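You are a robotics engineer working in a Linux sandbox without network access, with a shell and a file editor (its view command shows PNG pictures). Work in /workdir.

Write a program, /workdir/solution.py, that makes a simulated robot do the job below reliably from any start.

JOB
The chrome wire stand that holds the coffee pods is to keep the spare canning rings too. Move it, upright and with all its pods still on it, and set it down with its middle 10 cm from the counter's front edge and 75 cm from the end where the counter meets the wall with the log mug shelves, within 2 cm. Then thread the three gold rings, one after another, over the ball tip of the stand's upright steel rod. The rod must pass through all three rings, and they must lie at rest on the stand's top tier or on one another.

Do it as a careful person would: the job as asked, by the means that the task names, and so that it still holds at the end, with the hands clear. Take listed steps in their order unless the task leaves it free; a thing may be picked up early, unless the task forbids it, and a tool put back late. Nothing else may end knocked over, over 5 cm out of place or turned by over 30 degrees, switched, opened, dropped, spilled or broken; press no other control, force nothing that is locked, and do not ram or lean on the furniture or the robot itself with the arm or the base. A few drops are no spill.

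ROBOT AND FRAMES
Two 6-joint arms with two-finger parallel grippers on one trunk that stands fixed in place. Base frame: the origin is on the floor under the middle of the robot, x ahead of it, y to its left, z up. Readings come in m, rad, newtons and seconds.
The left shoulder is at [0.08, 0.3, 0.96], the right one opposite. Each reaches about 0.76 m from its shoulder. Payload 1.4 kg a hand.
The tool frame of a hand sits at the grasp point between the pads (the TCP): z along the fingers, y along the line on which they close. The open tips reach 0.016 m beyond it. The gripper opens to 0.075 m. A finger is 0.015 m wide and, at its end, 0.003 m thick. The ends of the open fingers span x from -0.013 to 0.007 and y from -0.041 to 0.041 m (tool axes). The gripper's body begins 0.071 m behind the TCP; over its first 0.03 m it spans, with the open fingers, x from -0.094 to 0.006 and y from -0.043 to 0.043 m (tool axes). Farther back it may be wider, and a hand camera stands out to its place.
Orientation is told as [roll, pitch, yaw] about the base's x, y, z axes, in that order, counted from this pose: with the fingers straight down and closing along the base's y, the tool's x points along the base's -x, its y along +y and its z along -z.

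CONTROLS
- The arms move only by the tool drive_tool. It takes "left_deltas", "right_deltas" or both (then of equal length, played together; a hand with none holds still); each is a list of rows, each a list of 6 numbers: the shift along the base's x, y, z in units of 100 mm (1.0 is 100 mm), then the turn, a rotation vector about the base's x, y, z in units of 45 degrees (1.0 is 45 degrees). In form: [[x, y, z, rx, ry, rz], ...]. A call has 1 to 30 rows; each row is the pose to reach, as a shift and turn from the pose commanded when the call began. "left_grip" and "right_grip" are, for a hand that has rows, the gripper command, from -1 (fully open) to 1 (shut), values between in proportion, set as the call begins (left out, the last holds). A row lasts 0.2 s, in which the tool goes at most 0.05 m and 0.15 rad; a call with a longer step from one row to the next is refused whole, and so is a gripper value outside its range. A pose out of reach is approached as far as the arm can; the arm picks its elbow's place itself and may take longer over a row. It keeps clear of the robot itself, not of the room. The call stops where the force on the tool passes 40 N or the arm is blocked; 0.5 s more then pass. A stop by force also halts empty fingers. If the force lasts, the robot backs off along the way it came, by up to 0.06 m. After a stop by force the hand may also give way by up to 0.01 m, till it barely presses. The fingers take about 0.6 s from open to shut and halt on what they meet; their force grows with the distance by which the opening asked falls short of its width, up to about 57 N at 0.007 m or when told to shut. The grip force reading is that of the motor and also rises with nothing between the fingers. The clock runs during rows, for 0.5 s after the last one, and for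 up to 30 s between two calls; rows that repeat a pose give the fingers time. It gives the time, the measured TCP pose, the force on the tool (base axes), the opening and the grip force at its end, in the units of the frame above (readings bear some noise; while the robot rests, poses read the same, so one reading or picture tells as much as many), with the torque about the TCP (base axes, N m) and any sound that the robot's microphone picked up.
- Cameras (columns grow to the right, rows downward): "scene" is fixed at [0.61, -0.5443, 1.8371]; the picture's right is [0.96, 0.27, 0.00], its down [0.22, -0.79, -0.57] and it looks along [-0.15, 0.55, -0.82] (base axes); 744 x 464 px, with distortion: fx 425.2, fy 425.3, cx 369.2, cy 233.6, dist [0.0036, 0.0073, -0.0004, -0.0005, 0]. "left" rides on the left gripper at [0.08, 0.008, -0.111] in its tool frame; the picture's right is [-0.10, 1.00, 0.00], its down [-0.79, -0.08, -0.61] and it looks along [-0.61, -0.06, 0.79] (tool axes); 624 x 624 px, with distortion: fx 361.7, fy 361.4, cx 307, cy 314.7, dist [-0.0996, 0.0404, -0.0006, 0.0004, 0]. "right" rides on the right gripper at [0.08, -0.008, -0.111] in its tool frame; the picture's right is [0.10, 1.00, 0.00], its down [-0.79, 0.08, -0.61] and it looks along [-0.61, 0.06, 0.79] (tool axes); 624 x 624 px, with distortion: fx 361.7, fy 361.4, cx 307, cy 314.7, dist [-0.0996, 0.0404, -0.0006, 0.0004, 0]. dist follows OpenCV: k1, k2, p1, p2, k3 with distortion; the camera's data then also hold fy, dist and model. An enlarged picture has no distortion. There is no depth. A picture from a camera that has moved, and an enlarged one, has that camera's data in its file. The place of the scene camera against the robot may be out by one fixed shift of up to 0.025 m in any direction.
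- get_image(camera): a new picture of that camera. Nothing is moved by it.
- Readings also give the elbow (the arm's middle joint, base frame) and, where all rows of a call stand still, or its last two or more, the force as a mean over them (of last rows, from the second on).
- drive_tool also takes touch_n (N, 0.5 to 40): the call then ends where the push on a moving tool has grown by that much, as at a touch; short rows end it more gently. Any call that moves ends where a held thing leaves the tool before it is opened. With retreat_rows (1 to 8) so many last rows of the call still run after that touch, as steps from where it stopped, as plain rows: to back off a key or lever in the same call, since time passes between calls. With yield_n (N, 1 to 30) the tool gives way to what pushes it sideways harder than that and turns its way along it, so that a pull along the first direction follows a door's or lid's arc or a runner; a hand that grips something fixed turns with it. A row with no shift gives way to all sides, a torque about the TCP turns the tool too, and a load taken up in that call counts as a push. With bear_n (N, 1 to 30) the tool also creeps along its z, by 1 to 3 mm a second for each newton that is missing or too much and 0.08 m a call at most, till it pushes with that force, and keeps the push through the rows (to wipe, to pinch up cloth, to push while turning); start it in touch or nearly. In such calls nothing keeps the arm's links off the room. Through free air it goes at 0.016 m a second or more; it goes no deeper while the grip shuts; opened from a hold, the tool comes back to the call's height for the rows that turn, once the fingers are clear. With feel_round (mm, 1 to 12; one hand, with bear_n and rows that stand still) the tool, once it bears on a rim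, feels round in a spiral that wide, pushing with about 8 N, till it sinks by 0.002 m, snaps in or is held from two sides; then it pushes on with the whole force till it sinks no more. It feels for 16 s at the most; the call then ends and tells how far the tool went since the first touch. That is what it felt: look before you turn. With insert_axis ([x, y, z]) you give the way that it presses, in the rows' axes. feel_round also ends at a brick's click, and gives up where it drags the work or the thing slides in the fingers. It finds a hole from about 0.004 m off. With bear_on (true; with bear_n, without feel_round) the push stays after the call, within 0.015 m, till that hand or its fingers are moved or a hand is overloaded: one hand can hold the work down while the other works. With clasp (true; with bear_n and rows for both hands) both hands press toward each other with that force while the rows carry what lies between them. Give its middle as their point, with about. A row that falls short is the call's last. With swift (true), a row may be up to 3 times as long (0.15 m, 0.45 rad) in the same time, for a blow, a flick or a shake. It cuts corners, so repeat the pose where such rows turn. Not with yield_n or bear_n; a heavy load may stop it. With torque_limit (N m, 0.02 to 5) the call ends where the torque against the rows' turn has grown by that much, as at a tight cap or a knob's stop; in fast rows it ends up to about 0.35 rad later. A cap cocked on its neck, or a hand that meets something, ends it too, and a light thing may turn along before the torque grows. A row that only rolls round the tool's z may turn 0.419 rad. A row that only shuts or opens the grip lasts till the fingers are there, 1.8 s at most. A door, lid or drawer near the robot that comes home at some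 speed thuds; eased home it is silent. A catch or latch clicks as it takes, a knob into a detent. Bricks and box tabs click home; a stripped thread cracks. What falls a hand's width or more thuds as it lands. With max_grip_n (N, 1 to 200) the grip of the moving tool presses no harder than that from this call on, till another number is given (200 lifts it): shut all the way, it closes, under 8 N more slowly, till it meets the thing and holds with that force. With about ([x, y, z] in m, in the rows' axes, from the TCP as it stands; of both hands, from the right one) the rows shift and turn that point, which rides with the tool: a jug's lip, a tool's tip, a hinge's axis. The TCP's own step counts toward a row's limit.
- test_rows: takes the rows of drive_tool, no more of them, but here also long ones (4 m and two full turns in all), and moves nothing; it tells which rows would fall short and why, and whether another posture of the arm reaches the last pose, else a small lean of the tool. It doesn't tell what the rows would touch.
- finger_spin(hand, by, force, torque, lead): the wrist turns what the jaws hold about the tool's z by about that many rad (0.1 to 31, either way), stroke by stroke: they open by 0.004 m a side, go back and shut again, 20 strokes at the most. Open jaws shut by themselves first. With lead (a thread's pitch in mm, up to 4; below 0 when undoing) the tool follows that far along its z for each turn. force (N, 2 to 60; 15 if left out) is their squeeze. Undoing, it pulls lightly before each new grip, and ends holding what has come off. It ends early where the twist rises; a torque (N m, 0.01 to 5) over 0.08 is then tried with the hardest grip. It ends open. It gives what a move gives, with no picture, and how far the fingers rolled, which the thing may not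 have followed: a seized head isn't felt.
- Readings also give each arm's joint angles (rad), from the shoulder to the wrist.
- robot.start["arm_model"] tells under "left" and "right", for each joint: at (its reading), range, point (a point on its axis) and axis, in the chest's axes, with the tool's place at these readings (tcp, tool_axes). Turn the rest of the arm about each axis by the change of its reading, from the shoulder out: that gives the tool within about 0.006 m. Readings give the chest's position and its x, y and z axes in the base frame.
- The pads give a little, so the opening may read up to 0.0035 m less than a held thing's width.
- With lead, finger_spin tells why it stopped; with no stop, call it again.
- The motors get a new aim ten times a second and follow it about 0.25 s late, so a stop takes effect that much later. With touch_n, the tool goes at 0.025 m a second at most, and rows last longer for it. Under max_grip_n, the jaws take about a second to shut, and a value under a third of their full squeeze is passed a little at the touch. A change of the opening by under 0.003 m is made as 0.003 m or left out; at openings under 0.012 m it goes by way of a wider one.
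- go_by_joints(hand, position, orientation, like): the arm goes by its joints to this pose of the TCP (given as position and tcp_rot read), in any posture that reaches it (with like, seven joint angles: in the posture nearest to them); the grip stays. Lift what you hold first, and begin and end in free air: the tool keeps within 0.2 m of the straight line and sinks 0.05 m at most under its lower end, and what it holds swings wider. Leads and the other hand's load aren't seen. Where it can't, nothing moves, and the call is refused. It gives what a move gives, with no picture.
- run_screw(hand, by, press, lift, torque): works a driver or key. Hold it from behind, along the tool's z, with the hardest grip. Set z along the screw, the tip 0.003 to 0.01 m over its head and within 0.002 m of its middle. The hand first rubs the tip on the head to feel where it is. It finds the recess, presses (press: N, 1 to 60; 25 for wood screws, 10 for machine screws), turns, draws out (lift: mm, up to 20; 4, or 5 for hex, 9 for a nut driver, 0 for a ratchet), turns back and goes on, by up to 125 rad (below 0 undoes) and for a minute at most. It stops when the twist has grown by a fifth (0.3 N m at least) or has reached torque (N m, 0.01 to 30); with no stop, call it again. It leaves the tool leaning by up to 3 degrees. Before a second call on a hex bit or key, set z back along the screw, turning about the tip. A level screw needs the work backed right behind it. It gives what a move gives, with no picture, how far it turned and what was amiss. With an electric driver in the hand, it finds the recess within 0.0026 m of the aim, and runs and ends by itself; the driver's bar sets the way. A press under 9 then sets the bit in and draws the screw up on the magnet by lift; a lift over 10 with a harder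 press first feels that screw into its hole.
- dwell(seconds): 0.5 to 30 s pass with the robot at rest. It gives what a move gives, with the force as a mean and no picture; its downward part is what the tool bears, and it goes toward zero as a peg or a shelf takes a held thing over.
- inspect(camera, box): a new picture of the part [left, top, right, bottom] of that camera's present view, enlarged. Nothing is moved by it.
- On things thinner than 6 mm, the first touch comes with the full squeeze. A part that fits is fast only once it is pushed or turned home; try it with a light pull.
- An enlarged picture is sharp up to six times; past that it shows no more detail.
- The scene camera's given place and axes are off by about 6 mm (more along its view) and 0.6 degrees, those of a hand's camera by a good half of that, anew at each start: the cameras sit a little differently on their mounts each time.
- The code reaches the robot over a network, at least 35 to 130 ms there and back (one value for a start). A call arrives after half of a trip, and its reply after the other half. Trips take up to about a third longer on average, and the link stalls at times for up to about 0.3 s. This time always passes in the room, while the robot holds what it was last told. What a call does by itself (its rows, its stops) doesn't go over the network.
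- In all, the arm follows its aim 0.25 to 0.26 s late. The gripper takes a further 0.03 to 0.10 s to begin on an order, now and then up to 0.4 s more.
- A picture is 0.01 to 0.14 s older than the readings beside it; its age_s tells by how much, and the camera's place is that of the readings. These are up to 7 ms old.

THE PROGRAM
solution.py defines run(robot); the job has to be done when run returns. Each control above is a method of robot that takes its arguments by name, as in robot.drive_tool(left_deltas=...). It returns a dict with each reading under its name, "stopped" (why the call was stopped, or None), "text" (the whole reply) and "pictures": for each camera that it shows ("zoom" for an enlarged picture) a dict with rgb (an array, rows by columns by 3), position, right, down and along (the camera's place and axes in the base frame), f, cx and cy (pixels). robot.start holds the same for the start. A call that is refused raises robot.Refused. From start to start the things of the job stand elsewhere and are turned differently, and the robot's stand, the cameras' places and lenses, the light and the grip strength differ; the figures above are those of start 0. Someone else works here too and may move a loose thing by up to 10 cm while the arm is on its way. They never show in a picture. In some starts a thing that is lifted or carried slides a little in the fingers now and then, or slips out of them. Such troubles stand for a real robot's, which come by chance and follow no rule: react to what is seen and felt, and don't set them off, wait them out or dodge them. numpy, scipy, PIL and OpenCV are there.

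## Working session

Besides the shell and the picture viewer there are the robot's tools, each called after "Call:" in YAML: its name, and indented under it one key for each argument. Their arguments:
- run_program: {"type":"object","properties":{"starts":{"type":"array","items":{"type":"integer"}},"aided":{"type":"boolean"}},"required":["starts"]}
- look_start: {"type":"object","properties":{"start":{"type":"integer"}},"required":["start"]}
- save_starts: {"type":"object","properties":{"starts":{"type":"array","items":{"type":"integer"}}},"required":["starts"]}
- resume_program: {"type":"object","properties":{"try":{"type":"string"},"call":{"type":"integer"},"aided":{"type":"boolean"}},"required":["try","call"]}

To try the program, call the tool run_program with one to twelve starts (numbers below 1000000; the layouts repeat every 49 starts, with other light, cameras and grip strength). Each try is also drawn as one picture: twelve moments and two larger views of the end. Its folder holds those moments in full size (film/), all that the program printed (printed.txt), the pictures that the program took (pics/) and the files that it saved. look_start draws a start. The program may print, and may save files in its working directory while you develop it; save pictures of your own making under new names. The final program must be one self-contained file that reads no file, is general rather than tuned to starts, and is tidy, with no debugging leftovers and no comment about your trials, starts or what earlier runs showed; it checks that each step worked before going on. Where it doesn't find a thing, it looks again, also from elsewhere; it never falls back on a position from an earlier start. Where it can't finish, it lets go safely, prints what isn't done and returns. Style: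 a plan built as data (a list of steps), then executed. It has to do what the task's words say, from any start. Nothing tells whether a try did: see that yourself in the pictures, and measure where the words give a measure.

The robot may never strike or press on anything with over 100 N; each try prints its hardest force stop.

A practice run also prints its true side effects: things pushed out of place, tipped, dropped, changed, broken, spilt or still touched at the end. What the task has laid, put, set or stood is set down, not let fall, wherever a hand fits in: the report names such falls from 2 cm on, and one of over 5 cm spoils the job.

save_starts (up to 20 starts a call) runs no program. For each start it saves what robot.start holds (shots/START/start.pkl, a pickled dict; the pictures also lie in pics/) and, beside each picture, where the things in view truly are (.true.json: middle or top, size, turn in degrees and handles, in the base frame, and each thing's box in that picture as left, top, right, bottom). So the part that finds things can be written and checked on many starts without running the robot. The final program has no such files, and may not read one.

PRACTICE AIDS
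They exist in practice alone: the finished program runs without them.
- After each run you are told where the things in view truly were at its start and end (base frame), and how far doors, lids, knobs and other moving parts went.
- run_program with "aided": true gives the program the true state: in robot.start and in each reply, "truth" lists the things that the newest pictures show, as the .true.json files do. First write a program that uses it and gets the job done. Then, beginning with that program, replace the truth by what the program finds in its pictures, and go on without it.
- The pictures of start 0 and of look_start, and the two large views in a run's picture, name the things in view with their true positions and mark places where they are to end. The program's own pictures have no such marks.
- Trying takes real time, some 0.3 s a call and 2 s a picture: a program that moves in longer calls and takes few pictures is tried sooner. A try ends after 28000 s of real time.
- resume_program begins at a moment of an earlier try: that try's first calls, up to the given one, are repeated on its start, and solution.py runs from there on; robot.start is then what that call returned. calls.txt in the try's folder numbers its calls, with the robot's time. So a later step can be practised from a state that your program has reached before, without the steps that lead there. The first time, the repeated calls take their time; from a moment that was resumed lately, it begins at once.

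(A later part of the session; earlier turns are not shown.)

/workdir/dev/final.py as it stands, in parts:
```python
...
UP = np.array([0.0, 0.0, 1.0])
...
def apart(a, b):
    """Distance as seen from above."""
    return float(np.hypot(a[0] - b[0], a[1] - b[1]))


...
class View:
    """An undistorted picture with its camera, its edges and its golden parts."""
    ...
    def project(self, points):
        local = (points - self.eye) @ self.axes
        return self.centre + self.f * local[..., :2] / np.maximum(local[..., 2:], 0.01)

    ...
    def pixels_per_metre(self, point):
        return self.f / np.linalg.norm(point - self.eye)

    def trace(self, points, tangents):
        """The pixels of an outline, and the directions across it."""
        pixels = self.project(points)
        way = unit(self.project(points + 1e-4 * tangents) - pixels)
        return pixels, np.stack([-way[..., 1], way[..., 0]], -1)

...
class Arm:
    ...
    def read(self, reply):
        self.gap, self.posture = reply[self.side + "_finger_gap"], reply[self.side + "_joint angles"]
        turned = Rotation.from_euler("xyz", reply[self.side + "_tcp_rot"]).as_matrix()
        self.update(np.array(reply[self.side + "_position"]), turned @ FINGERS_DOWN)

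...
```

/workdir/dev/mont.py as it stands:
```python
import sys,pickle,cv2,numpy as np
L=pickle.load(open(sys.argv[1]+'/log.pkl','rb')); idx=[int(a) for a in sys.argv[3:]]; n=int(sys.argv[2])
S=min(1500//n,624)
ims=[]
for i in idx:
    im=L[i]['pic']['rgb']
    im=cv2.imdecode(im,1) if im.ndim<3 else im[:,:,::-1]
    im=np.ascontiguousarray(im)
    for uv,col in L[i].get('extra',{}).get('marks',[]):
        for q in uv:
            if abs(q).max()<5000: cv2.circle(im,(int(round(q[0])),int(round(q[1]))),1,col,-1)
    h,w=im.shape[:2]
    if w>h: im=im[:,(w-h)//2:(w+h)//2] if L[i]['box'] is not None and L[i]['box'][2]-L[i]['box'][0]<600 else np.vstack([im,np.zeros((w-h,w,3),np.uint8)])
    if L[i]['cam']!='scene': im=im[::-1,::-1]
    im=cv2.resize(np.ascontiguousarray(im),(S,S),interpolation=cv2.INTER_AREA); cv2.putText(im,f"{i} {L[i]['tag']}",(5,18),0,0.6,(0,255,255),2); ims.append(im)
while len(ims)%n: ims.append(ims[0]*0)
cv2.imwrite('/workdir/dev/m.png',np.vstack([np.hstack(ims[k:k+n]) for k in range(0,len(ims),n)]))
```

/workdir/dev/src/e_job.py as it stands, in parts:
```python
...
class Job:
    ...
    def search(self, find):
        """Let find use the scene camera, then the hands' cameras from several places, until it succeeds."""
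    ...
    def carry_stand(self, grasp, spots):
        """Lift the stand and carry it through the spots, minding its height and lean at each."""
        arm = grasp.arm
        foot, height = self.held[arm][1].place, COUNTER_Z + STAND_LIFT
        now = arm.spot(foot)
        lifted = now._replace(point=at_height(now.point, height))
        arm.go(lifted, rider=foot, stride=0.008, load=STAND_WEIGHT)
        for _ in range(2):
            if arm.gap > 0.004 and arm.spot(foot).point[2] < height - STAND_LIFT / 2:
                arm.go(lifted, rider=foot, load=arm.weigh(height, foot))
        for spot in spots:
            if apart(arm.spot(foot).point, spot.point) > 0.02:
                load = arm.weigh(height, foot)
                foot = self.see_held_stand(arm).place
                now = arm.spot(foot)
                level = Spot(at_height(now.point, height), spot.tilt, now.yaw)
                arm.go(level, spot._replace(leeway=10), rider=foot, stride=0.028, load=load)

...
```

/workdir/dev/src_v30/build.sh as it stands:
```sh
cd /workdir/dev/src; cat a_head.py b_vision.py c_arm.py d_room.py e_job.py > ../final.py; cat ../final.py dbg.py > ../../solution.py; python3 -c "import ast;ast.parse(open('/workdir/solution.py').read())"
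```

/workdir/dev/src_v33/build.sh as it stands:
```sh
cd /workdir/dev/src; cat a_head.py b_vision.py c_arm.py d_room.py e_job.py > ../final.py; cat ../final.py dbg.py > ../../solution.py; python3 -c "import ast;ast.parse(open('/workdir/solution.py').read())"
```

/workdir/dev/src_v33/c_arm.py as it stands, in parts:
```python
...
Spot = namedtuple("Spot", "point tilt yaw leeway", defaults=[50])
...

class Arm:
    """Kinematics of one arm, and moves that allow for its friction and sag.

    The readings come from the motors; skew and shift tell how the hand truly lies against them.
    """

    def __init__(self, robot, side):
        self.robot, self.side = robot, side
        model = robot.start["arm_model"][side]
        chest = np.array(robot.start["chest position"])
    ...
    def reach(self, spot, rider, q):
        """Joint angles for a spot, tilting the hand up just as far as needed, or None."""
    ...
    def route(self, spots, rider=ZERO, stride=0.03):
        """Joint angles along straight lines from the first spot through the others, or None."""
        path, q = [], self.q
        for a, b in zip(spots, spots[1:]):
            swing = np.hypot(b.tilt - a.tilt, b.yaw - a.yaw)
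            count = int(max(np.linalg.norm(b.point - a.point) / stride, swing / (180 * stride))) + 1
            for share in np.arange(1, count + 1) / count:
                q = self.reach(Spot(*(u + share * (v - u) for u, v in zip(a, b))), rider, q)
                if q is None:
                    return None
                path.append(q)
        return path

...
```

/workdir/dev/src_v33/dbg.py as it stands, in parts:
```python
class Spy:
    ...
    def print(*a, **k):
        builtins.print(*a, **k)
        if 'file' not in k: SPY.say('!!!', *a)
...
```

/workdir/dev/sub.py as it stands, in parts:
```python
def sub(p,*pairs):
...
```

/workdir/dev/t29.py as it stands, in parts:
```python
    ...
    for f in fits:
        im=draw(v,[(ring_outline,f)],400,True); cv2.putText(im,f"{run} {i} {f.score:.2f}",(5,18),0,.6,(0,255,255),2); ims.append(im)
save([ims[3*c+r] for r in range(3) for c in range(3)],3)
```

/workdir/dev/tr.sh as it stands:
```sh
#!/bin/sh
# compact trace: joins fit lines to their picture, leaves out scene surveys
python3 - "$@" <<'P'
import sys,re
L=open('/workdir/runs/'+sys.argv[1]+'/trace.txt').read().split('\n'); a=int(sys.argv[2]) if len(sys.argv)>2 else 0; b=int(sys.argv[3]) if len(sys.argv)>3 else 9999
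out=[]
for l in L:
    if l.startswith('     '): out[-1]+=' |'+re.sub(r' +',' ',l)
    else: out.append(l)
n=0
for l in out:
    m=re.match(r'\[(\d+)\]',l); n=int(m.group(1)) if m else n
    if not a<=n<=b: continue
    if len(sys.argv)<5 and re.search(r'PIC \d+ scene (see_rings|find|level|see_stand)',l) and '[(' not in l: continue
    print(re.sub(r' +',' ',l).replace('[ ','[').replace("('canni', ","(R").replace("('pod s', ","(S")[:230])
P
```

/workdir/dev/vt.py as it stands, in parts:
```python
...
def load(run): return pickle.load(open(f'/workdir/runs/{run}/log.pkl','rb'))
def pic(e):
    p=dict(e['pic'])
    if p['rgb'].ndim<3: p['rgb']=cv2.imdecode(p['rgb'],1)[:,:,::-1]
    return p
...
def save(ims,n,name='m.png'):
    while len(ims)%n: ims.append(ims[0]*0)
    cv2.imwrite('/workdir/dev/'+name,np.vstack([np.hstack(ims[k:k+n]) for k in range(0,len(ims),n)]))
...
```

```bash
cd /workdir; cat > dev/scan.py <<'E'
import re,glob,sys
for f in sorted(sum((glob.glob(f'/workdir/runs/{p}*/trace.txt') for p in sys.argv[1:]),[])):
    L=open(f).read().split('\n'); out=[]; tilt=0; prev=''
    for k,a in enumerate(L):
        for t in re.findall(r"\('pod s', \[.*?\], (\d+)\)",a): tilt=max(tilt,int(t))
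        m=re.search(r'PIC (\d+) (\w+) (see_held_\w+)<(\w+)',a)
        if m:
            fits=[]
            for b in L[k+1:k+5]:
                if not b.startswith('     '): break
                mm=re.search(r'(\S+) ([\d.]+) \[.*?\] d\[(.*?)\] lean\[(.*?)\]',b); fits.append((float(mm.group(2)),[int(x) for x in mm.group(3).split()],mm.group(4)))
            s,d,l=max(fits); n=sum(x*x for x in d)**.5
            if n>(7 if 'ring' in m.group(3) and m.group(4)!='take_ring' else 13) or s<.42: out.append(f"{m.group(1)}{m.group(3)[8:]}<{m.group(4)[:5]} {s} {d}")
        if 'STOP' in a or '!!!' in a and 'Done' not in a: out.append(a[:90])
    rt=max([int(t) for t in re.findall(r"\('canni', \[.*?\], (\d+)\)",'\n'.join(L))]+[0])
    print(f.split('/')[3],f'tilt S{tilt} R{rt}',' | '.join(out))
E
python3 dev/scan.py 031 032 033 | cut -c1-260
```

```text
031_start10 tilt S2 R12 21_stand<carry 0.46 [12, -22, 2] | 23_stand<carry 0.57 [15, 10, 0]
031_start12 tilt S2 R20 21_stand<carry 0.57 [4, -16, 0]
031_start15 tilt S2 R20 21_stand<carry 0.58 [-14, -8, -10]
031_start16 tilt S6 R19 !!! set the stand down at its new place: the fingers did not close on the rod | 33_stand<carry 0.51 [-24, 20, 0] | !!! thread ring 2: the ring has been moved
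031_start20 tilt S1 R13 !!! thread ring 3: the ring has been moved
031_start27 tilt S3 R17 37_stand<carry 0.34 [5, -12, -6] | 38_stand<carry 0.4 [7, 1, -5]
031_start29 tilt S1 R12 21_stand<carry 0.54 [0, -13, 2]
031_start9 tilt S0 R0 !!! set the stand down at its new place: the thing before the left hand does not lie as it | !!! set the stand down at its new place: the thing before the left hand does not lie as it | !!! set the stand down at its new place: the thing b
032_start11 tilt S1 R18 
032_start19 tilt S1 R15 21_stand<carry 0.59 [19, -2, -1] | 60_ring<threa 0.58 [4, -7, -2]
032_start2 tilt S1 R11 
032_start26 tilt S2 R18 53_ring<take_ 0.7 [-13, 1, 1]
032_start4 tilt S1 R10 21_stand<carry 0.57 [10, -14, 0]
032_start5 tilt S2 R11 22_stand<carry 0.55 [-3, -18, -2] | 24_stand<carry 0.6 [11, -14, 1]
032_start6 tilt S1 R20 
032_start7 tilt S1 R12 
032_start8 tilt S1 R14 !!! thread ring 2: the ring has been moved
032_start9 tilt S2 R18 40_stand<place 0.41 [-12, -4, 12] | 42_stand<place 0.41 [-3, 4, -4] | 44_stand<place 0.41 [-1, 0, 2]
033_start13 tilt S3 R15 22_stand<carry 0.61 [0, -2, -26]
033_start18 tilt S1 R20 
033_start23 tilt S1 R11 !!! set the stand down at its new place: there is no clear way for the stand
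033_start24 tilt S1 R15 22_stand<carry 0.57 [-16, 31, -2]
033_start25 tilt S1 R11 21_stand<carry 0.58 [8, -15, 1]
033_start30 tilt S1 R12 
033_start32 tilt S1 R11 
033_start34 tilt S3 R10 24_stand<carry 0.61 [-8, 15, -4]
033_start8 tilt S1 R20 
```

```bash
cd /workdir; dev/tr.sh 033_start13 33 84 | cut -c1-200 | awk '!/ j carry/ || NR%3==0'; dev/tr.sh 033_start24 33 60 | grep PIC | cut -c1-220
```

```text
[33] t=31.8 take_stand l n=3 [653 383 1100] t83 y18 g7.2 F[-4 0 0] m4/1 
[35] j carry_stand [652 381 1101] t83 g7.2 m29
[38] j carry_stand [654 382 1127] t83 g7.2 m72
[39] PIC 21 scene see_held_stand<carry_stand [(S[0.65, 0.384, 1.058], 1)] | stand 0.56 [644 396 934] d[-4 5 -2] lean[-0. -0.3] err[-6 12 1]
[41] j carry_stand [636 364 1134] t83 g6.9 m61
[44] j carry_stand [579 310 1134] t83 g6.9 m59
[47] PIC 22 scene see_held_stand<carry_stand [(S[0.546, 0.275, 1.04], 3)] | stand 0.61 [534 287 916] d[0 -2 -26] lean[3.1 -0.1] err[-5 12 1]
[50] j carry_stand [528 219 1156] t87 g6.9 m60
[53] j carry_stand [528 141 1155] t86 g6.9 m61
[56] j carry_stand [529 63 1157] t86 g6.9 m59
[59] j carry_stand [527 -17 1154] t86 g6.9 m62
[62] j carry_stand [528 -95 1155] t86 g6.9 m64
[63] PIC 23 scene see_held_stand<carry_stand [(S[0.535, -0.103, 1.059], 2)] | stand 0.55 [531 -90 936] d[-2 -3 -1] lean[0.4 -1.5] err[-3 10 2]
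[65] j carry_stand [527 -113 1162] t88 g6.9 m60
[68] j carry_stand [534 -162 1159] t87 g6.9 m66
[71] PIC 24 scene see_held_stand<place_stand [(S[0.546, -0.198, 1.062], 0)] | stand 0.51 [544 -188 937] d[3 1 -4] lean[-0.3 0.2] err[-2 10 0]
[72] j lower_stand [539 -187 1145] t87 g6.9 m84
[73] j lower_stand [538 -187 1138] t87 g6.9 m82
[74] j lower_stand [538 -187 1135] t88 g6.9 m78
[75] t=65.2 lower_stand l n=6 [539 -188 1131] t88 y-41 g6.9 F[7 -7 3] m4/0 
[76] PIC 25 scene see_held_stand<place_stand [(S[0.546, -0.2, 1.035], 0)] | stand 0.49 [545 -189 911] d[-4 2 2] lean[-0.2 0.1] err[-2 11 1]
[77] t=68.0 release_stand l n=3 [539 -187 1130] t88 y-41 g74.7 F[-1 0 -1] m4/0 
[78] t=74.2 withdraw l n=28 [259 301 922] t13 y1 g74.7 F[1 0 3] m2/0 
[80] PIC 26 scene see_corner<move_stand 
[81] PIC 27 scene see_corner<move_stand | WALL [445. 561. 910.] [0.009 -1. 0. ] 0.92
[34] PIC 21 left sight<take_stand | stand 0.60 [555 247 910] d[-2 -3 0] lean[0.4 0.1] err[-2 -38 0]
[40] PIC 22 scene see_held_stand<carry_stand [(S[0.557, 0.285, 1.06], 1)] | stand 0.57 [538 283 936] d[-16 31 -2] lean[0.6 0.4] err[-18 -1 1]
[48] PIC 23 scene see_held_stand<carry_stand [(S[0.528, 0.142, 1.061], 1)] | stand 0.62 [512 143 936] d[-10 -3 -1] lean[0.4 -0.9] err[-15 -1 0]
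[59] PIC 24 scene see_held_stand<carry_stand [(S[0.53, -0.104, 1.062], 1)] | stand 0.58 [517 -104 940] d[-9 -3 -1] lean[0.1 -0.8] err[-13 -2 3]
```

```bash
cd /workdir; python3 - <<'E'
import sys; sys.path.insert(0,'dev')
from vt import *
ims=[]
for run,i in (('033_start13',21),('033_start13',22),('033_start13',24),('031_start16',21),('031_start16',31),('031_start16',33)):
    e=load(run)[i]; v=View(pic(e),*e['extra']['pose']); f=e['extra']['fits'][-1][-1]; c=v.project(f[0]+0.21*f[1][:,2]); h=0.07*v.pixels_per_metre(f[0]+.2*UP); k=200/h
    im=cv2.warpAffine(pic(e)['rgb'][:,:,::-1].copy(),np.array([[k,0,200-k*c[0]],[0,k,200-k*c[1]]]),(400,400),flags=cv2.INTER_CUBIC); im=(255*(im/255.)**.6).astype(np.uint8); cv2.putText(im,f'{run} {i}',(5,15),0,.5,(0,255,255)); ims.append(im)
save(ims,3)
E
```

```text
(no output)
```

View /workdir/dev/m.png

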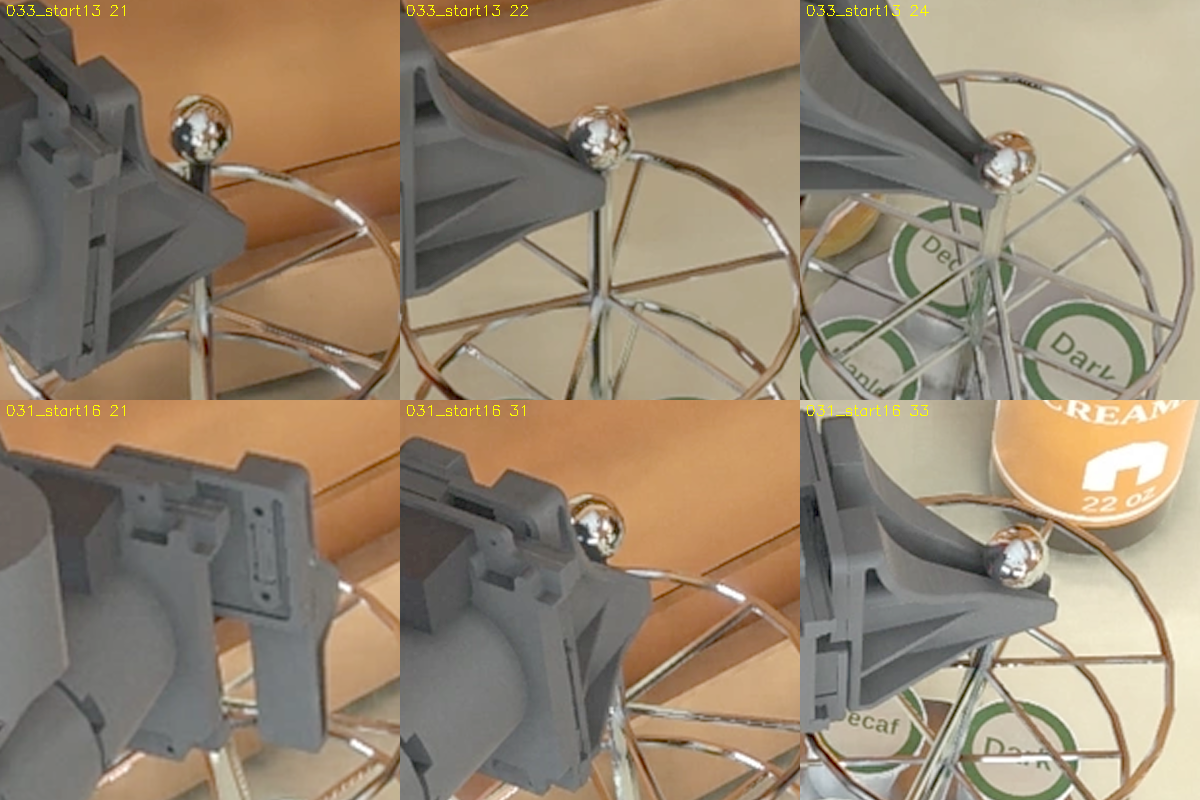

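```bash
cd /workdir/dev; python3 - <<'E'
from sub import sub
sub('c_arm.py',
("""class Arm:
""",'''def between(a, b, count):
    """So many evenly spaced spots from just after a up to b."""
    return [Spot(*(u + share * (v - u) for u, v in zip(a, b))) for share in np.arange(1, count + 1) / count]


class Arm:
'''),
("""            for share in np.arange(1, count + 1) / count:
                q = self.reach(Spot(*(u + share * (v - u) for u, v in zip(a, b))), rider, q)
""","""            for spot in between(a, b, count):
                q = self.reach(spot, rider, q)
"""))
sub('e_job.py',
("minding its height and lean at each.","looking every so often whether it has slid or leans."),
("""        for spot in spots:
            if apart(arm.spot(foot).point, spot.point) > 0.02:
""","""        legs = zip([lifted._replace(tilt=grasp.tilt), *spots], spots)
        for spot in (spot for a, b in legs for spot in between(a, b, 1 + int(apart(a.point, b.point) / 0.13))):
            if apart(arm.spot(foot).point, spot.point) > 0.02:
"""))
E
sh build.sh
```

```text
(no output)
```

Call:
run_program:
  starts: [49,50,52,58,63,66,71,76,82,84]
  aided: true

```text
start 49: the program ran to its end; ended at 256 s after 223 calls; force stops 0; side effects: none; picture: runs/034_start49/film.png
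truly, at the start (base frame, m): pod stand middle [0.65, 0.38, 1.035], turned 0.0 degrees; canning ring middle [0.494, 0.154, 0.917], turned 71.0 degrees; canning ring middle [0.575, -0.071, 0.917], turned 80.0 degrees; canning ring middle [0.563, -0.345, 0.917], turned -78.0 degrees; coffee pod middle [0.619, 0.348, 0.94], turned 0.0 degrees; coffee pod middle [0.618, 0.411, 0.94], turned 0.0 degrees; coffee pod middle [0.682, 0.349, 0.94], turned 0.0 degrees; coffee cabinet right drawer middle [0.667, -0.274, 0.742], slid to 0.0 (shut 0.0, open 0.384); coffee pod middle [0.681, 0.412, 0.94], turned 0.0 degrees; coffee cabinet left drawer middle [0.667, 0.242, 0.742], slid to 0.0 (shut 0.0, open 0.384); creamer canister middle [0.715, 0.03, 1.035], turned -25.0 degrees
truly, at the end (base frame, m): pod stand middle [0.546, -0.198, 1.035], turned -59.0 degrees; canning ring middle [0.55, -0.197, 1.116], turned 38.0 degrees; canning ring middle [0.548, -0.198, 1.086], turned 68.0 degrees; canning ring middle [0.549, -0.196, 1.101], turned -52.0 degrees; coffee pod middle [0.502, -0.188, 0.94], turned -59.0 degrees; coffee pod middle [0.535, -0.242, 0.94], turned -59.0 degrees; coffee pod middle [0.556, -0.154, 0.94], turned -59.0 degrees; back door lever middle [0.298, 0.631, 0.98], turned to -0.0 degrees (shut 0.0, open 45.0); coffee pod middle [0.59, -0.209, 0.94], turned -59.0 degrees; red door curtain middle [0.005, 0.472, 1.195], turned to 0.0 degrees (shut 0.0, open 80.0); back door middle [-0.015, 0.631, 0.861], turned to 0.0 degrees (shut 0.0, open 100.0)
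truly, parts that move: coffee cabinet right drawer slides from 0 (shut) to 384 (open) mm: 0 at the start, 0 to 0 on the way, 0 at the end; coffee cabinet left drawer slides from 0 (shut) to 384 (open) mm: 0 at the start, 0 to 0 on the way, 0 at the end; red door curtain turns from 0 (shut) to 80 (open) degrees: 0 at the start, 0 to 0 on the way, 0 at the end; back door turns from 0 (shut) to 100 (open) degrees: 0 at the start, 0 to 0 on the way, 0 at the end; back door lever turns from 0 (shut) to 45 (open) degrees: -0 at the start, -0 to -0 on the way, -0 at the end; coffee maker lid turns from 0 (shut) to 75 (open) degrees: 54.9 at the start, 54.9 to 54.9 on the way, 54.9 at the end; pendant light switch turns from -25 (shut) to 25 (open) degrees: 25 at the start, 25 to 25 on the way, 25 at the end; ceiling light switch turns from -25 (shut) to 25 (open) degrees: -25 at the start, -25 to -25 on the way, -25 at the end
thread ring 3: the ring has been moved
Done: the stand is at its new place with the three rings on its rod.

start 50: the program ran to its end; ended at 233 s after 195 calls; force stops 0; side effects: none; picture: runs/034_start50/film.png
truly, at the start (base frame, m): pod stand middle [0.653, 0.334, 1.035], turned 94.0 degrees; canning ring middle [0.502, 0.201, 0.917], turned 43.0 degrees; canning ring middle [0.562, 0.034, 0.917], turned -24.0 degrees; canning ring middle [0.61, -0.302, 0.917], turned -162.0 degrees; coffee pod middle [0.624, 0.3, 0.94], turned 94.0 degrees; coffee pod middle [0.619, 0.363, 0.94], turned 94.0 degrees; coffee pod middle [0.687, 0.305, 0.94], turned 94.0 degrees; coffee pod middle [0.682, 0.368, 0.94], turned 94.0 degrees; coffee cabinet left drawer middle [0.667, 0.292, 0.742], slid to 0.0 (shut 0.0, open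 0.384); coffee cabinet right drawer middle [0.667, -0.224, 0.742], slid to 0.0 (shut 0.0, open 0.384); creamer canister middle [0.715, 0.08, 1.035], turned -25.0 degrees
truly, at the end (base frame, m): pod stand middle [0.546, -0.147, 1.035], turned 33.0 degrees; canning ring middle [0.548, -0.149, 1.116], turned -2.0 degrees; canning ring middle [0.548, -0.15, 1.101], turned -47.0 degrees; canning ring middle [0.547, -0.147, 1.086], turned -143.0 degrees; coffee pod middle [0.502, -0.139, 0.94], turned 33.0 degrees; coffee pod middle [0.537, -0.191, 0.94], turned 33.0 degrees; coffee pod middle [0.554, -0.103, 0.94], turned 33.0 degrees; coffee pod middle [0.59, -0.156, 0.94], turned 33.0 degrees; back door lever middle [0.298, 0.681, 0.98], turned to -0.0 degrees (shut 0.0, open 45.0); red door curtain middle [0.005, 0.522, 1.195], turned to 0.0 degrees (shut 0.0, open 80.0); coffee cabinet left drawer middle [0.667, 0.292, 0.742], slid to 0.0 (shut 0.0, open 0.384)
truly, parts that move: coffee cabinet left drawer slides from 0 (shut) to 384 (open) mm: 0 at the start, 0 to 0 on the way, 0 at the end; coffee cabinet right drawer slides from 0 (shut) to 384 (open) mm: 0 at the start, 0 to 0 on the way, 0 at the end; red door curtain turns from 0 (shut) to 80 (open) degrees: 0 at the start, 0 to 0 on the way, 0 at the end; back door lever turns from 0 (shut) to 45 (open) degrees: -0 at the start, -0 to -0 on the way, -0 at the end; coffee maker lid turns from 0 (shut) to 75 (open) degrees: 54.9 at the start, 54.9 to 54.9 on the way, 54.9 at the end; pod coffee maker small cup button slides from 0 (shut) to 3 (open) mm: -0 at the start, -0 to -0 on the way, -0 at the end; pendant light switch turns from -25 (shut) to 25 (open) degrees: 25 at the start, 25 to 25 on the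 way, 25 at the end; ceiling light switch turns from -25 (shut) to 25 (open) degrees: -25 at the start, -25 to -25 on the way, -25 at the end
Done: the stand is at its new place with the three rings on its rod.

start 52: the program ran to its end; ended at 352 s after 279 calls; force stops 0; side effects: none; picture: runs/034_start52/film.png
truly, at the start (base frame, m): pod stand middle [0.69, 0.477, 1.035], turned 83.0 degrees; canning ring middle [0.614, 0.258, 0.917], turned 111.0 degrees; canning ring middle [0.646, 0.029, 0.917], turned 154.0 degrees; canning ring middle [0.693, -0.302, 0.917], turned 165.0 degrees; coffee pod middle [0.655, 0.449, 0.94], turned 83.0 degrees; coffee pod middle [0.662, 0.512, 0.94], turned 83.0 degrees; coffee cabinet left drawer middle [0.717, 0.292, 0.742], slid to 0.0 (shut 0.0, open 0.384); coffee pod middle [0.718, 0.442, 0.94], turned 83.0 degrees; coffee cabinet right drawer middle [0.717, -0.224, 0.742], slid to 0.0 (shut 0.0, open 0.384); coffee pod middle [0.725, 0.505, 0.94], turned 83.0 degrees; back door lever middle [0.348, 0.681, 0.98], turned to -0.0 degrees (shut 0.0, open 45.0)
truly, at the end (base frame, m): pod stand middle [0.596, -0.15, 1.035], turned 12.0 degrees; canning ring middle [0.609, -0.148, 1.116], turned 60.0 degrees; canning ring middle [0.612, -0.146, 1.101], turned 148.0 degrees; canning ring middle [0.608, -0.144, 1.086], turned 169.0 degrees; coffee pod middle [0.572, -0.188, 0.94], turned 12.0 degrees; coffee pod middle [0.558, -0.126, 0.94], turned 12.0 degrees; back door lever middle [0.348, 0.681, 0.98], turned to -0.0 degrees (shut 0.0, open 45.0); coffee pod middle [0.634, -0.174, 0.94], turned 12.0 degrees; red door curtain middle [0.055, 0.522, 1.195], turned to 0.0 degrees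 (shut 0.0, open 80.0); coffee pod middle [0.62, -0.112, 0.94], turned 12.0 degrees; back door middle [0.035, 0.681, 0.861], turned to 0.0 degrees (shut 0.0, open 100.0)
truly, parts that move: coffee cabinet left drawer slides from 0 (shut) to 384 (open) mm: 0 at the start, 0 to 0 on the way, 0 at the end; coffee cabinet right drawer slides from 0 (shut) to 384 (open) mm: 0 at the start, 0 to 0 on the way, 0 at the end; back door lever turns from 0 (shut) to 45 (open) degrees: -0 at the start, -0 to -0 on the way, -0 at the end; red door curtain turns from 0 (shut) to 80 (open) degrees: 0 at the start, 0 to 0 on the way, 0 at the end; back door turns from 0 (shut) to 100 (open) degrees: 0 at the start, 0 to 0 on the way, 0 at the end; coffee maker lid turns from 0 (shut) to 75 (open) degrees: 54.9 at the start, 54.9 to 54.9 on the way, 54.9 at the end; ceiling light switch turns from -25 (shut) to 25 (open) degrees: -25 at the start, -25 to -25 on the way, -25 at the end; pod coffee maker small cup button slides from 0 (shut) to 3 (open) mm: -0 at the start, -0 to -0 on the way, -0 at the end
thread ring 1: the ring has been moved
thread ring 1: the ring has not gone down over the rod
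Done: the stand is at its new place with the three rings on its rod.

start 58: the program ran to its end; ended at 288 s after 236 calls; force stops 0; side effects: none; picture: runs/034_start58/film.png
truly, at the start (base frame, m): pod stand middle [0.651, 0.379, 1.035], turned -96.0 degrees; canning ring middle [0.544, 0.115, 0.917], turned -99.0 degrees; canning ring middle [0.623, -0.021, 0.917], turned -178.0 degrees; canning ring middle [0.551, -0.362, 0.917], turned -48.0 degrees; coffee pod middle [0.617, 0.35, 0.94], turned -96.0 degrees; coffee pod middle [0.622, 0.413, 0.94], turned -96.0 degrees; coffee pod middle [0.68, 0.345, 0.94], turned -96.0 degrees; coffee pod middle [0.685, 0.408, 0.94], turned -96.0 degrees; coffee cabinet right drawer middle [0.717, -0.274, 0.742], slid to 0.0 (shut 0.0, open 0.384); coffee cabinet left drawer middle [0.717, 0.242, 0.742], slid to 0.0 (shut 0.0, open 0.384)
truly, at the end (base frame, m): pod stand middle [0.595, -0.151, 1.035], turned -154.0 degrees; canning ring middle [0.606, -0.151, 1.116], turned -133.0 degrees; canning ring middle [0.597, -0.152, 1.086], turned 176.0 degrees; canning ring middle [0.602, -0.149, 1.101], turned -11.0 degrees; coffee pod middle [0.552, -0.137, 0.94], turned -154.0 degrees; coffee pod middle [0.581, -0.193, 0.94], turned -154.0 degrees; red door curtain middle [0.055, 0.472, 1.195], turned to 0.0 degrees (shut 0.0, open 80.0); coffee pod middle [0.609, -0.108, 0.94], turned -154.0 degrees; coffee pod middle [0.638, -0.165, 0.94], turned -154.0 degrees; back door middle [0.035, 0.631, 0.861], turned to 0.0 degrees (shut 0.0, open 100.0)
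truly, parts that move: coffee cabinet right drawer slides from 0 (shut) to 384 (open) mm: 0 at the start, 0 to 0 on the way, 0 at the end; coffee cabinet left drawer slides from 0 (shut) to 384 (open) mm: 0 at the start, 0 to 0 on the way, 0 at the end; red door curtain turns from 0 (shut) to 80 (open) degrees: 0 at the start, 0 to 0 on the way, 0 at the end; back door turns from 0 (shut) to 100 (open) degrees: 0 at the start, 0 to 0 on the way, 0 at the end; coffee maker lid turns from 0 (shut) to 75 (open) degrees: 54.9 at the start, 54.9 to 54.9 on the way, 54.9 at the end; pendant light switch turns from -25 (shut) to 25 (open) degrees: 25 at the start, 25 to 25 on the way, 25 at the end; ceiling light switch turns from -25 (shut) to 25 (open) degrees: -25 at the start, -25 to -25 on the way, -25 at the end; pod coffee maker small cup button slides from 0 (shut) to 3 (open) mm: -0 at the start, -0 to -0 on the way, -0 at the end
Done: the stand is at its new place with the three rings on its rod.

start 63: the program ran to its end; ended at 246 s after 204 calls; force stops 0; side effects: none; picture: runs/034_start63/film.png
truly, at the start (base frame, m): pod stand middle [0.656, 0.294, 1.035], turned -95.0 degrees; canning ring middle [0.501, 0.196, 0.917], turned -141.0 degrees; canning ring middle [0.57, 0.07, 0.917], turned 162.0 degrees; canning ring middle [0.578, -0.361, 0.917], turned -113.0 degrees; coffee pod middle [0.622, 0.265, 0.94], turned -95.0 degrees; coffee pod middle [0.627, 0.328, 0.94], turned -95.0 degrees; coffee pod middle [0.685, 0.26, 0.94], turned -95.0 degrees; coffee pod middle [0.69, 0.323, 0.94], turned -95.0 degrees; coffee cabinet right drawer middle [0.667, -0.274, 0.742], slid to 0.0 (shut 0.0, open 0.384); coffee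 cabinet left drawer middle [0.667, 0.242, 0.742], slid to 0.0 (shut 0.0, open 0.384); creamer canister middle [0.715, 0.03, 1.035], turned -25.0 degrees
truly, at the end (base frame, m): pod stand middle [0.549, -0.198, 1.035], turned -154.0 degrees; canning ring middle [0.556, -0.199, 1.116], turned 173.0 degrees; canning ring middle [0.555, -0.198, 1.101], turned 128.0 degrees; canning ring middle [0.552, -0.198, 1.086], turned -87.0 degrees; coffee pod middle [0.506, -0.185, 0.94], turned -154.0 degrees; coffee pod middle [0.534, -0.24, 0.94], turned -155.0 degrees; back door lever middle [0.298, 0.631, 0.98], turned to -0.0 degrees (shut 0.0, open 45.0); coffee pod middle [0.563, -0.156, 0.94], turned -155.0 degrees; coffee pod middle [0.592, -0.213, 0.94], turned -154.0 degrees; red door curtain middle [0.005, 0.472, 1.195], turned to 0.0 degrees (shut 0.0, open 80.0); back door middle [-0.015, 0.631, 0.861], turned to 0.0 degrees (shut 0.0, open 100.0)
truly, parts that move: coffee cabinet right drawer slides from 0 (shut) to 384 (open) mm: 0 at the start, 0 to 0 on the way, 0 at the end; coffee cabinet left drawer slides from 0 (shut) to 384 (open) mm: 0 at the start, 0 to 0 on the way, 0 at the end; red door curtain turns from 0 (shut) to 80 (open) degrees: 0 at the start, 0 to 0 on the way, 0 at the end; back door turns from 0 (shut) to 100 (open) degrees: 0 at the start, 0 to 0 on the way, 0 at the end; back door lever turns from 0 (shut) to 45 (open) degrees: -0 at the start, -0 to -0 on the way, -0 at the end; coffee maker lid turns from 0 (shut) to 75 (open) degrees: 54.9 at the start, 54.9 to 54.9 on the way, 54.9 at the end; pod coffee maker small cup button slides from 0 (shut) to 3 (open) mm: -0 at the start, -0 to -0 on the way, -0 at the end; pendant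 light switch turns from -25 (shut) to 25 (open) degrees: 25 at the start, 25 to 25 on the way, 25 at the end
Done: the stand is at its new place with the three rings on its rod.

start 66: the program ran to its end; ended at 261 s after 221 calls; force stops 0; side effects: none; picture: runs/034_start66/film.png
truly, at the start (base frame, m): pod stand middle [0.631, 0.417, 1.035], turned 91.0 degrees; canning ring middle [0.589, 0.165, 0.917], turned 104.0 degrees; canning ring middle [0.518, -0.001, 0.917], turned -44.0 degrees; canning ring middle [0.537, -0.401, 0.917], turned -61.0 degrees; coffee pod middle [0.6, 0.384, 0.94], turned 91.0 degrees; coffee pod middle [0.598, 0.448, 0.94], turned 91.0 degrees; coffee pod middle [0.664, 0.386, 0.94], turned 91.0 degrees; coffee pod middle [0.662, 0.45, 0.94], turned 91.0 degrees; coffee cabinet left drawer middle [0.667, 0.292, 0.742], slid to 0.0 (shut 0.0, open 0.384); coffee cabinet right drawer middle [0.667, -0.224, 0.742], slid to 0.0 (shut 0.0, open 0.384); back door lever middle [0.298, 0.681, 0.98], turned to -0.0 degrees (shut 0.0, open 45.0); creamer canister middle [0.715, 0.08, 1.035], turned -25.0 degrees
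truly, at the end (base frame, m): pod stand middle [0.545, -0.148, 1.035], turned 32.0 degrees; canning ring middle [0.545, -0.147, 1.116], turned 63.0 degrees; canning ring middle [0.545, -0.15, 1.086], turned -69.0 degrees; canning ring middle [0.546, -0.147, 1.101], turned -21.0 degrees; coffee pod middle [0.501, -0.139, 0.94], turned 32.0 degrees; coffee pod middle [0.536, -0.192, 0.94], turned 32.0 degrees; coffee pod middle [0.555, -0.105, 0.94], turned 32.0 degrees; coffee pod middle [0.589, -0.158, 0.94], turned 32.0 degrees; back door lever middle [0.298, 0.681, 0.98], turned to -0.0 degrees (shut 0.0, open 45.0); red door curtain middle [0.005, 0.522, 1.195], turned to 0.0 degrees (shut 0.0, open 80.0); coffee cabinet left drawer middle [0.667, 0.292, 0.742], slid to 0.0 (shut 0.0, open 0.384)
truly, parts that move: coffee cabinet left drawer slides from 0 (shut) to 384 (open) mm: 0 at the start, 0 to 0 on the way, 0 at the end; coffee cabinet right drawer slides from 0 (shut) to 384 (open) mm: 0 at the start, 0 to 0 on the way, 0 at the end; back door lever turns from 0 (shut) to 45 (open) degrees: -0 at the start, -0 to -0 on the way, -0 at the end; red door curtain turns from 0 (shut) to 80 (open) degrees: 0 at the start, 0 to 0 on the way, 0 at the end; coffee maker lid turns from 0 (shut) to 75 (open) degrees: 54.9 at the start, 54.9 to 54.9 on the way, 54.9 at the end; pendant light switch turns from -25 (shut) to 25 (open) degrees: 25 at the start, 25 to 25 on the way, 25 at the end; ceiling light switch turns from -25 (shut) to 25 (open) degrees: -25 at the start, -25 to -25 on the way, -25 at the end; pod coffee maker small cup button slides from 0 (shut) to 3 (open) mm: -0 at the start, -0 to -0 on the way, -0 at the end
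Done: the stand is at its new place with the three rings on its rod.

start 71: the program ran to its end; ended at 305 s after 274 calls; force stops 0; side effects: none; picture: runs/034_start71/film.png
truly, at the start (base frame, m): pod stand middle [0.682, 0.411, 1.035], turned -2.0 degrees; canning ring middle [0.582, 0.122, 0.917], turned -62.0 degrees; canning ring middle [0.613, 0.011, 0.917], turned 86.0 degrees; canning ring middle [0.536, -0.417, 0.917], turned -173.0 degrees; coffee pod middle [0.649, 0.38, 0.94], turned -2.0 degrees; coffee pod middle [0.651, 0.444, 0.94], turned -2.0 degrees; coffee pod middle [0.713, 0.378, 0.94], turned -2.0 degrees; coffee pod middle [0.715, 0.442, 0.94], turned -2.0 degrees; coffee cabinet left drawer middle [0.717, 0.292, 0.742], slid to 0.0 (shut 0.0, open 0.384); coffee cabinet right drawer middle [0.717, -0.224, 0.742], slid to 0.0 (shut 0.0, open 0.384); back door lever middle [0.348, 0.681, 0.98], turned to -0.0 degrees (shut 0.0, open 45.0)
truly, at the end (base frame, m): pod stand middle [0.596, -0.146, 1.035], turned -56.0 degrees; canning ring middle [0.599, -0.145, 1.101], turned -92.0 degrees; canning ring middle [0.594, -0.145, 1.086], turned 71.0 degrees; canning ring middle [0.607, -0.143, 1.116], turned -145.0 degrees; coffee pod middle [0.552, -0.139, 0.94], turned -56.0 degrees; coffee pod middle [0.588, -0.191, 0.94], turned -56.0 degrees; coffee pod middle [0.603, -0.104, 0.94], turned -57.0 degrees; back door lever middle [0.348, 0.681, 0.98], turned to -0.0 degrees (shut 0.0, open 45.0); red door curtain middle [0.055, 0.522, 1.195], turned to 0.0 degrees (shut 0.0, open 80.0); coffee pod middle [0.643, -0.154, 0.94], turned -59.0 degrees; back door middle [0.035, 0.681, 0.861], turned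 to 0.0 degrees (shut 0.0, open 100.0)
truly, parts that move: coffee cabinet left drawer slides from 0 (shut) to 384 (open) mm: 0 at the start, 0 to 0 on the way, 0 at the end; coffee cabinet right drawer slides from 0 (shut) to 384 (open) mm: 0 at the start, 0 to 0 on the way, 0 at the end; back door lever turns from 0 (shut) to 45 (open) degrees: -0 at the start, -0 to -0 on the way, -0 at the end; red door curtain turns from 0 (shut) to 80 (open) degrees: 0 at the start, 0 to 0 on the way, 0 at the end; back door turns from 0 (shut) to 100 (open) degrees: 0 at the start, 0 to 0 on the way, 0 at the end; coffee maker lid turns from 0 (shut) to 75 (open) degrees: 54.9 at the start, 54.9 to 54.9 on the way, 54.9 at the end; pendant light switch turns from -25 (shut) to 25 (open) degrees: 25 at the start, 25 to 25 on the way, 25 at the end; ceiling light switch turns from -25 (shut) to 25 (open) degrees: -25 at the start, -25 to -25 on the way, -25 at the end
set the stand down at its new place: the left arm was stopped on its way
Done: the stand is at its new place with the three rings on its rod.

start 76: the program ran to its end; ended at 322 s after 259 calls; force stops 0; side effects: none; picture: runs/034_start76/film.png
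truly, at the start (base frame, m): pod stand middle [0.641, 0.4, 1.035], turned -1.0 degrees; canning ring middle [0.578, 0.189, 0.917], turned 145.0 degrees; canning ring middle [0.598, -0.008, 0.917], turned -130.0 degrees; canning ring middle [0.629, -0.334, 0.917], turned -75.0 degrees; coffee pod middle [0.609, 0.368, 0.94], turned -1.0 degrees; coffee pod middle [0.609, 0.432, 0.94], turned -1.0 degrees; coffee pod middle [0.673, 0.368, 0.94], turned -1.0 degrees; coffee pod middle [0.673, 0.432, 0.94], turned -1.0 degrees; coffee cabinet right drawer middle [0.717, -0.274, 0.742], slid to 0.0 (shut 0.0, open 0.384); coffee cabinet left drawer middle [0.717, 0.242, 0.742], slid to 0.0 (shut 0.0, open 0.384)
truly, at the end (base frame, m): pod stand middle [0.599, -0.194, 1.035], turned -68.0 degrees; canning ring middle [0.607, -0.191, 1.116], turned 114.0 degrees; canning ring middle [0.602, -0.191, 1.101], turned -143.0 degrees; canning ring middle [0.602, -0.191, 1.086], turned -61.0 degrees; coffee pod middle [0.558, -0.177, 0.94], turned -68.0 degrees; coffee pod middle [0.582, -0.235, 0.94], turned -68.0 degrees; red door curtain middle [0.055, 0.472, 1.195], turned to 0.0 degrees (shut 0.0, open 80.0); coffee pod middle [0.615, -0.152, 0.94], turned -68.0 degrees; coffee pod middle [0.642, -0.21, 0.94], turned -67.0 degrees; back door middle [0.035, 0.631, 0.861], turned to 0.0 degrees (shut 0.0, open 100.0)
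truly, parts that move: coffee cabinet right drawer slides from 0 (shut) to 384 (open) mm: 0 at the start, 0 to 0 on the way, 0 at the end; coffee cabinet left drawer slides from 0 (shut) to 384 (open) mm: 0 at the start, 0 to 0 on the way, 0 at the end; red door curtain turns from 0 (shut) to 80 (open) degrees: 0 at the start, 0 to 0 on the way, 0 at the end; back door turns from 0 (shut) to 100 (open) degrees: 0 at the start, 0 to 0 on the way, 0 at the end; back door lever turns from 0 (shut) to 45 (open) degrees: -0 at the start, -0 to -0 on the way, -0 at the end; ceiling light switch turns from -25 (shut) to 25 (open) degrees: -25 at the start, -25 to -25 on the way, -25 at the end; coffee maker lid turns from 0 (shut) to 75 (open) degrees: 54.9 at the start, 54.9 to 54.9 on the way, 54.9 at the end; pod coffee maker small cup button slides from 0 (shut) to 3 (open) mm: -0 at the start, -0 to -0 on the way, -0 at the end
Done: the stand is at its new place with the three rings on its rod.

start 82: the program ran to its end; ended at 333 s after 282 calls; force stops 0; side effects: none; picture: runs/034_start82/film.png
truly, at the start (base frame, m): pod stand middle [0.656, 0.319, 1.035], turned -180.0 degrees; canning ring middle [0.594, 0.1, 0.917], turned -151.0 degrees; canning ring middle [0.601, -0.018, 0.917], turned -48.0 degrees; canning ring middle [0.699, -0.402, 0.917], turned 166.0 degrees; coffee pod middle [0.625, 0.287, 0.94], turned -180.0 degrees; coffee pod middle [0.624, 0.35, 0.94], turned -180.0 degrees; coffee pod middle [0.688, 0.288, 0.94], turned -180.0 degrees; coffee pod middle [0.687, 0.351, 0.94], turned -180.0 degrees; coffee cabinet right drawer middle [0.717, -0.274, 0.742], slid to 0.0 (shut 0.0, open 0.384); coffee cabinet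 left drawer middle [0.717, 0.242, 0.742], slid to 0.0 (shut 0.0, open 0.384)
truly, at the end (base frame, m): pod stand middle [0.599, -0.194, 1.035], turned 108.0 degrees; canning ring middle [0.593, -0.193, 1.116], turned 172.0 degrees; canning ring middle [0.6, -0.191, 1.086], turned -77.0 degrees; canning ring middle [0.597, -0.191, 1.101], turned -163.0 degrees; coffee pod middle [0.561, -0.175, 0.94], turned 109.0 degrees; coffee pod middle [0.581, -0.233, 0.94], turned 109.0 degrees; red door curtain middle [0.055, 0.472, 1.195], turned to 0.0 degrees (shut 0.0, open 80.0); coffee pod middle [0.639, -0.213, 0.94], turned 109.0 degrees; coffee pod middle [0.62, -0.153, 0.94], turned 108.0 degrees; back door middle [0.035, 0.631, 0.861], turned to 0.0 degrees (shut 0.0, open 100.0)
truly, parts that move: coffee cabinet right drawer slides from 0 (shut) to 384 (open) mm: 0 at the start, 0 to 0 on the way, 0 at the end; coffee cabinet left drawer slides from 0 (shut) to 384 (open) mm: 0 at the start, 0 to 0 on the way, 0 at the end; red door curtain turns from 0 (shut) to 80 (open) degrees: 0 at the start, 0 to 0 on the way, 0 at the end; back door turns from 0 (shut) to 100 (open) degrees: 0 at the start, 0 to 0 on the way, 0 at the end; coffee maker lid turns from 0 (shut) to 75 (open) degrees: 54.9 at the start, 54.9 to 54.9 on the way, 54.9 at the end; pendant light switch turns from -25 (shut) to 25 (open) degrees: 25 at the start, 25 to 25 on the way, 25 at the end; ceiling light switch turns from -25 (shut) to 25 (open) degrees: -25 at the start, -25 to -25 on the way, -25 at the end; pod coffee maker large cup button slides from 0 (shut) to 3 (open) mm: -0 at the start, -0 to -0 on the way, -0 at the end
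set the stand down at its new place: the right arm was stopped on its way
Done: the stand is at its new place with the three rings on its rod.

start 84: the program ran to its end; ended at 468 s after 465 calls; force stops 0; side effects: none; picture: runs/034_start84/film.png
truly, at the start (base frame, m): pod stand middle [0.663, 0.378, 1.035], turned 96.0 degrees; canning ring middle [0.62, 0.092, 0.917], turned -45.0 degrees; canning ring middle [0.595, -0.021, 0.917], turned 172.0 degrees; canning ring middle [0.567, -0.453, 0.917], turned -113.0 degrees; coffee pod middle [0.635, 0.343, 0.94], turned 96.0 degrees; coffee pod middle [0.628, 0.406, 0.94], turned 96.0 degrees; coffee pod middle [0.698, 0.35, 0.94], turned 96.0 degrees; coffee pod middle [0.691, 0.413, 0.94], turned 96.0 degrees; coffee cabinet right drawer middle [0.717, -0.274, 0.742], slid to 0.0 (shut 0.0, open 0.384); coffee cabinet left drawer middle [0.717, 0.242, 0.742], slid to 0.0 (shut 0.0, open 0.384)
truly, at the end (base frame, m): pod stand middle [0.595, -0.192, 1.035], turned 42.0 degrees; canning ring middle [0.603, -0.194, 1.116], turned -80.0 degrees; canning ring middle [0.601, -0.191, 1.086], turned 149.0 degrees; canning ring middle [0.597, -0.192, 1.101], turned -77.0 degrees; coffee pod middle [0.553, -0.189, 0.94], turned 41.0 degrees; coffee pod middle [0.594, -0.236, 0.94], turned 42.0 degrees; back door lever middle [0.348, 0.631, 0.98], turned to -0.0 degrees (shut 0.0, open 45.0); red door curtain middle [0.055, 0.472, 1.195], turned to 0.0 degrees (shut 0.0, open 80.0); coffee pod middle [0.602, -0.14, 0.94], turned 47.0 degrees; coffee pod middle [0.645, -0.188, 0.94], turned 44.0 degrees; back door middle [0.035, 0.631, 0.861], turned to 0.0 degrees (shut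 0.0, open 100.0)
truly, parts that move: coffee cabinet right drawer slides from 0 (shut) to 384 (open) mm: 0 at the start, 0 to 0 on the way, 0 at the end; coffee cabinet left drawer slides from 0 (shut) to 384 (open) mm: 0 at the start, 0 to 0 on the way, 0 at the end; red door curtain turns from 0 (shut) to 80 (open) degrees: 0 at the start, 0 to 0 on the way, 0 at the end; back door turns from 0 (shut) to 100 (open) degrees: 0 at the start, 0 to 0 on the way, 0 at the end; back door lever turns from 0 (shut) to 45 (open) degrees: -0 at the start, -0 to -0 on the way, -0 at the end; ceiling light switch turns from -25 (shut) to 25 (open) degrees: -25 at the start, -25 to -25 on the way, -25 at the end; coffee maker lid turns from 0 (shut) to 75 (open) degrees: 54.9 at the start, 54.9 to 54.9 on the way, 54.9 at the end; pendant light switch turns from -25 (shut) to 25 (open) degrees: 25 at the start, 25 to 25 on the way, 25 at the end
Done: the stand is at its new place with the three rings on its rod.
```

```bash
cd /workdir; for r in runs/034_*; do echo $r $(grep WALL $r/trace.txt | sed 's/ *WALL *//; s/910.//; s/\] \[.*\]/]/' ); done; python3 dev/scan.py 034 | cut -c1-420; python3 dev/mont.py runs/034_start58 3 $(grep -B1 WALL runs/034_start58/trace.txt | grep -o 'PIC [0-9]*' | cut -d' ' -f2) 7
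```

```text
runs/034_start49 [472. 546. ] 0.61 [470. 546. ] 0.89
runs/034_start50 [449. 602. ] 0.87 [449. 602. ] 0.93
runs/034_start52 [506. 609. ] 0.25 [506. 610. ] 0.96
runs/034_start58 [520. 601. ] 0.15 [519. 549. ] 0.0 [519. 601. ] 0.0
runs/034_start63 [453. 549. ] 0.83 [453. 549. ] 0.96
runs/034_start66 [458. 603. ] 0.17 [456. 602. ] 0.44
runs/034_start71 [507. 616. ] 0.38 [507. 616. ] 0.9
runs/034_start76 [515. 545. ] 0.42 [515. 546. ] 0.93 [514. 546. ] 0.92
runs/034_start82 [500. 543. ] 0.74 [500. 543. ] 0.95 [500. 543. ] 0.96
runs/034_start84 [481. 550. ] 0.4 [480. 549. ] 0.88 [480. 549. ] 0.88 [480. 549. ] 0.88 [480. 549. ] 0.89 [480. 549. ] 0.88
034_start49 tilt S1 R15 !!! thread ring 3: the ring has been moved
034_start50 tilt S1 R15 
034_start52 tilt S1 R17 !!! thread ring 1: the ring has been moved | 54_ring<threa 0.53 [-14, 11, 2] | !!! thread ring 1: the ring has not gone down over the rod | 95_ring<threa 0.63 [5, 0, 13]
034_start58 tilt S1 R19 46_stand<carry 0.41 [9, -1, -3]
034_start63 tilt S1 R9 
034_start66 tilt S2 R13 
034_start71 tilt S1 R20 21_stand<carry 0.58 [9, -13, 1] | [47] joints STOP stopped (left hand): the held thing left the tool; the commanded pose is  | !!! set the stand down at its new place: the left arm was stopped on its way | 33_stand<carry 0.66 [9, -12, 4]
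034_start76 tilt S3 R17 
034_start82 tilt S3 R21 40_stand<carry 0.32 [10, 4, 0] | 42_stand<carry 0.35 [-2, -2, -25] | [114] joints STOP stopped (right hand): the held thing left the tool; the commanded pose i | !!! set the stand down at its new place: the right arm was stopped on its way | 54_stand<carry 0.31 [10, 5, 0] | 56_stand<place 0.35 [4, 3, -3] | 57_stand<place 0.31 [-1, 1, 2] | 59_stand<place 0.33 [4, 5, 0] | 61_stand<place 0.35 [-5
034_start84 tilt S2 R17 21_stand<carry 0.6 [6, -14, 1] | 27_stand<place 0.58 [-8, 11, -2] | 49_stand<carry 0.58 [20, -12, 2] | 66_stand<carry 0.58 [20, -11, 3] | 91_stand<carry 0.58 [19, -11, 2] | 112_stand<place 0.56 [19, -12, 4]
```

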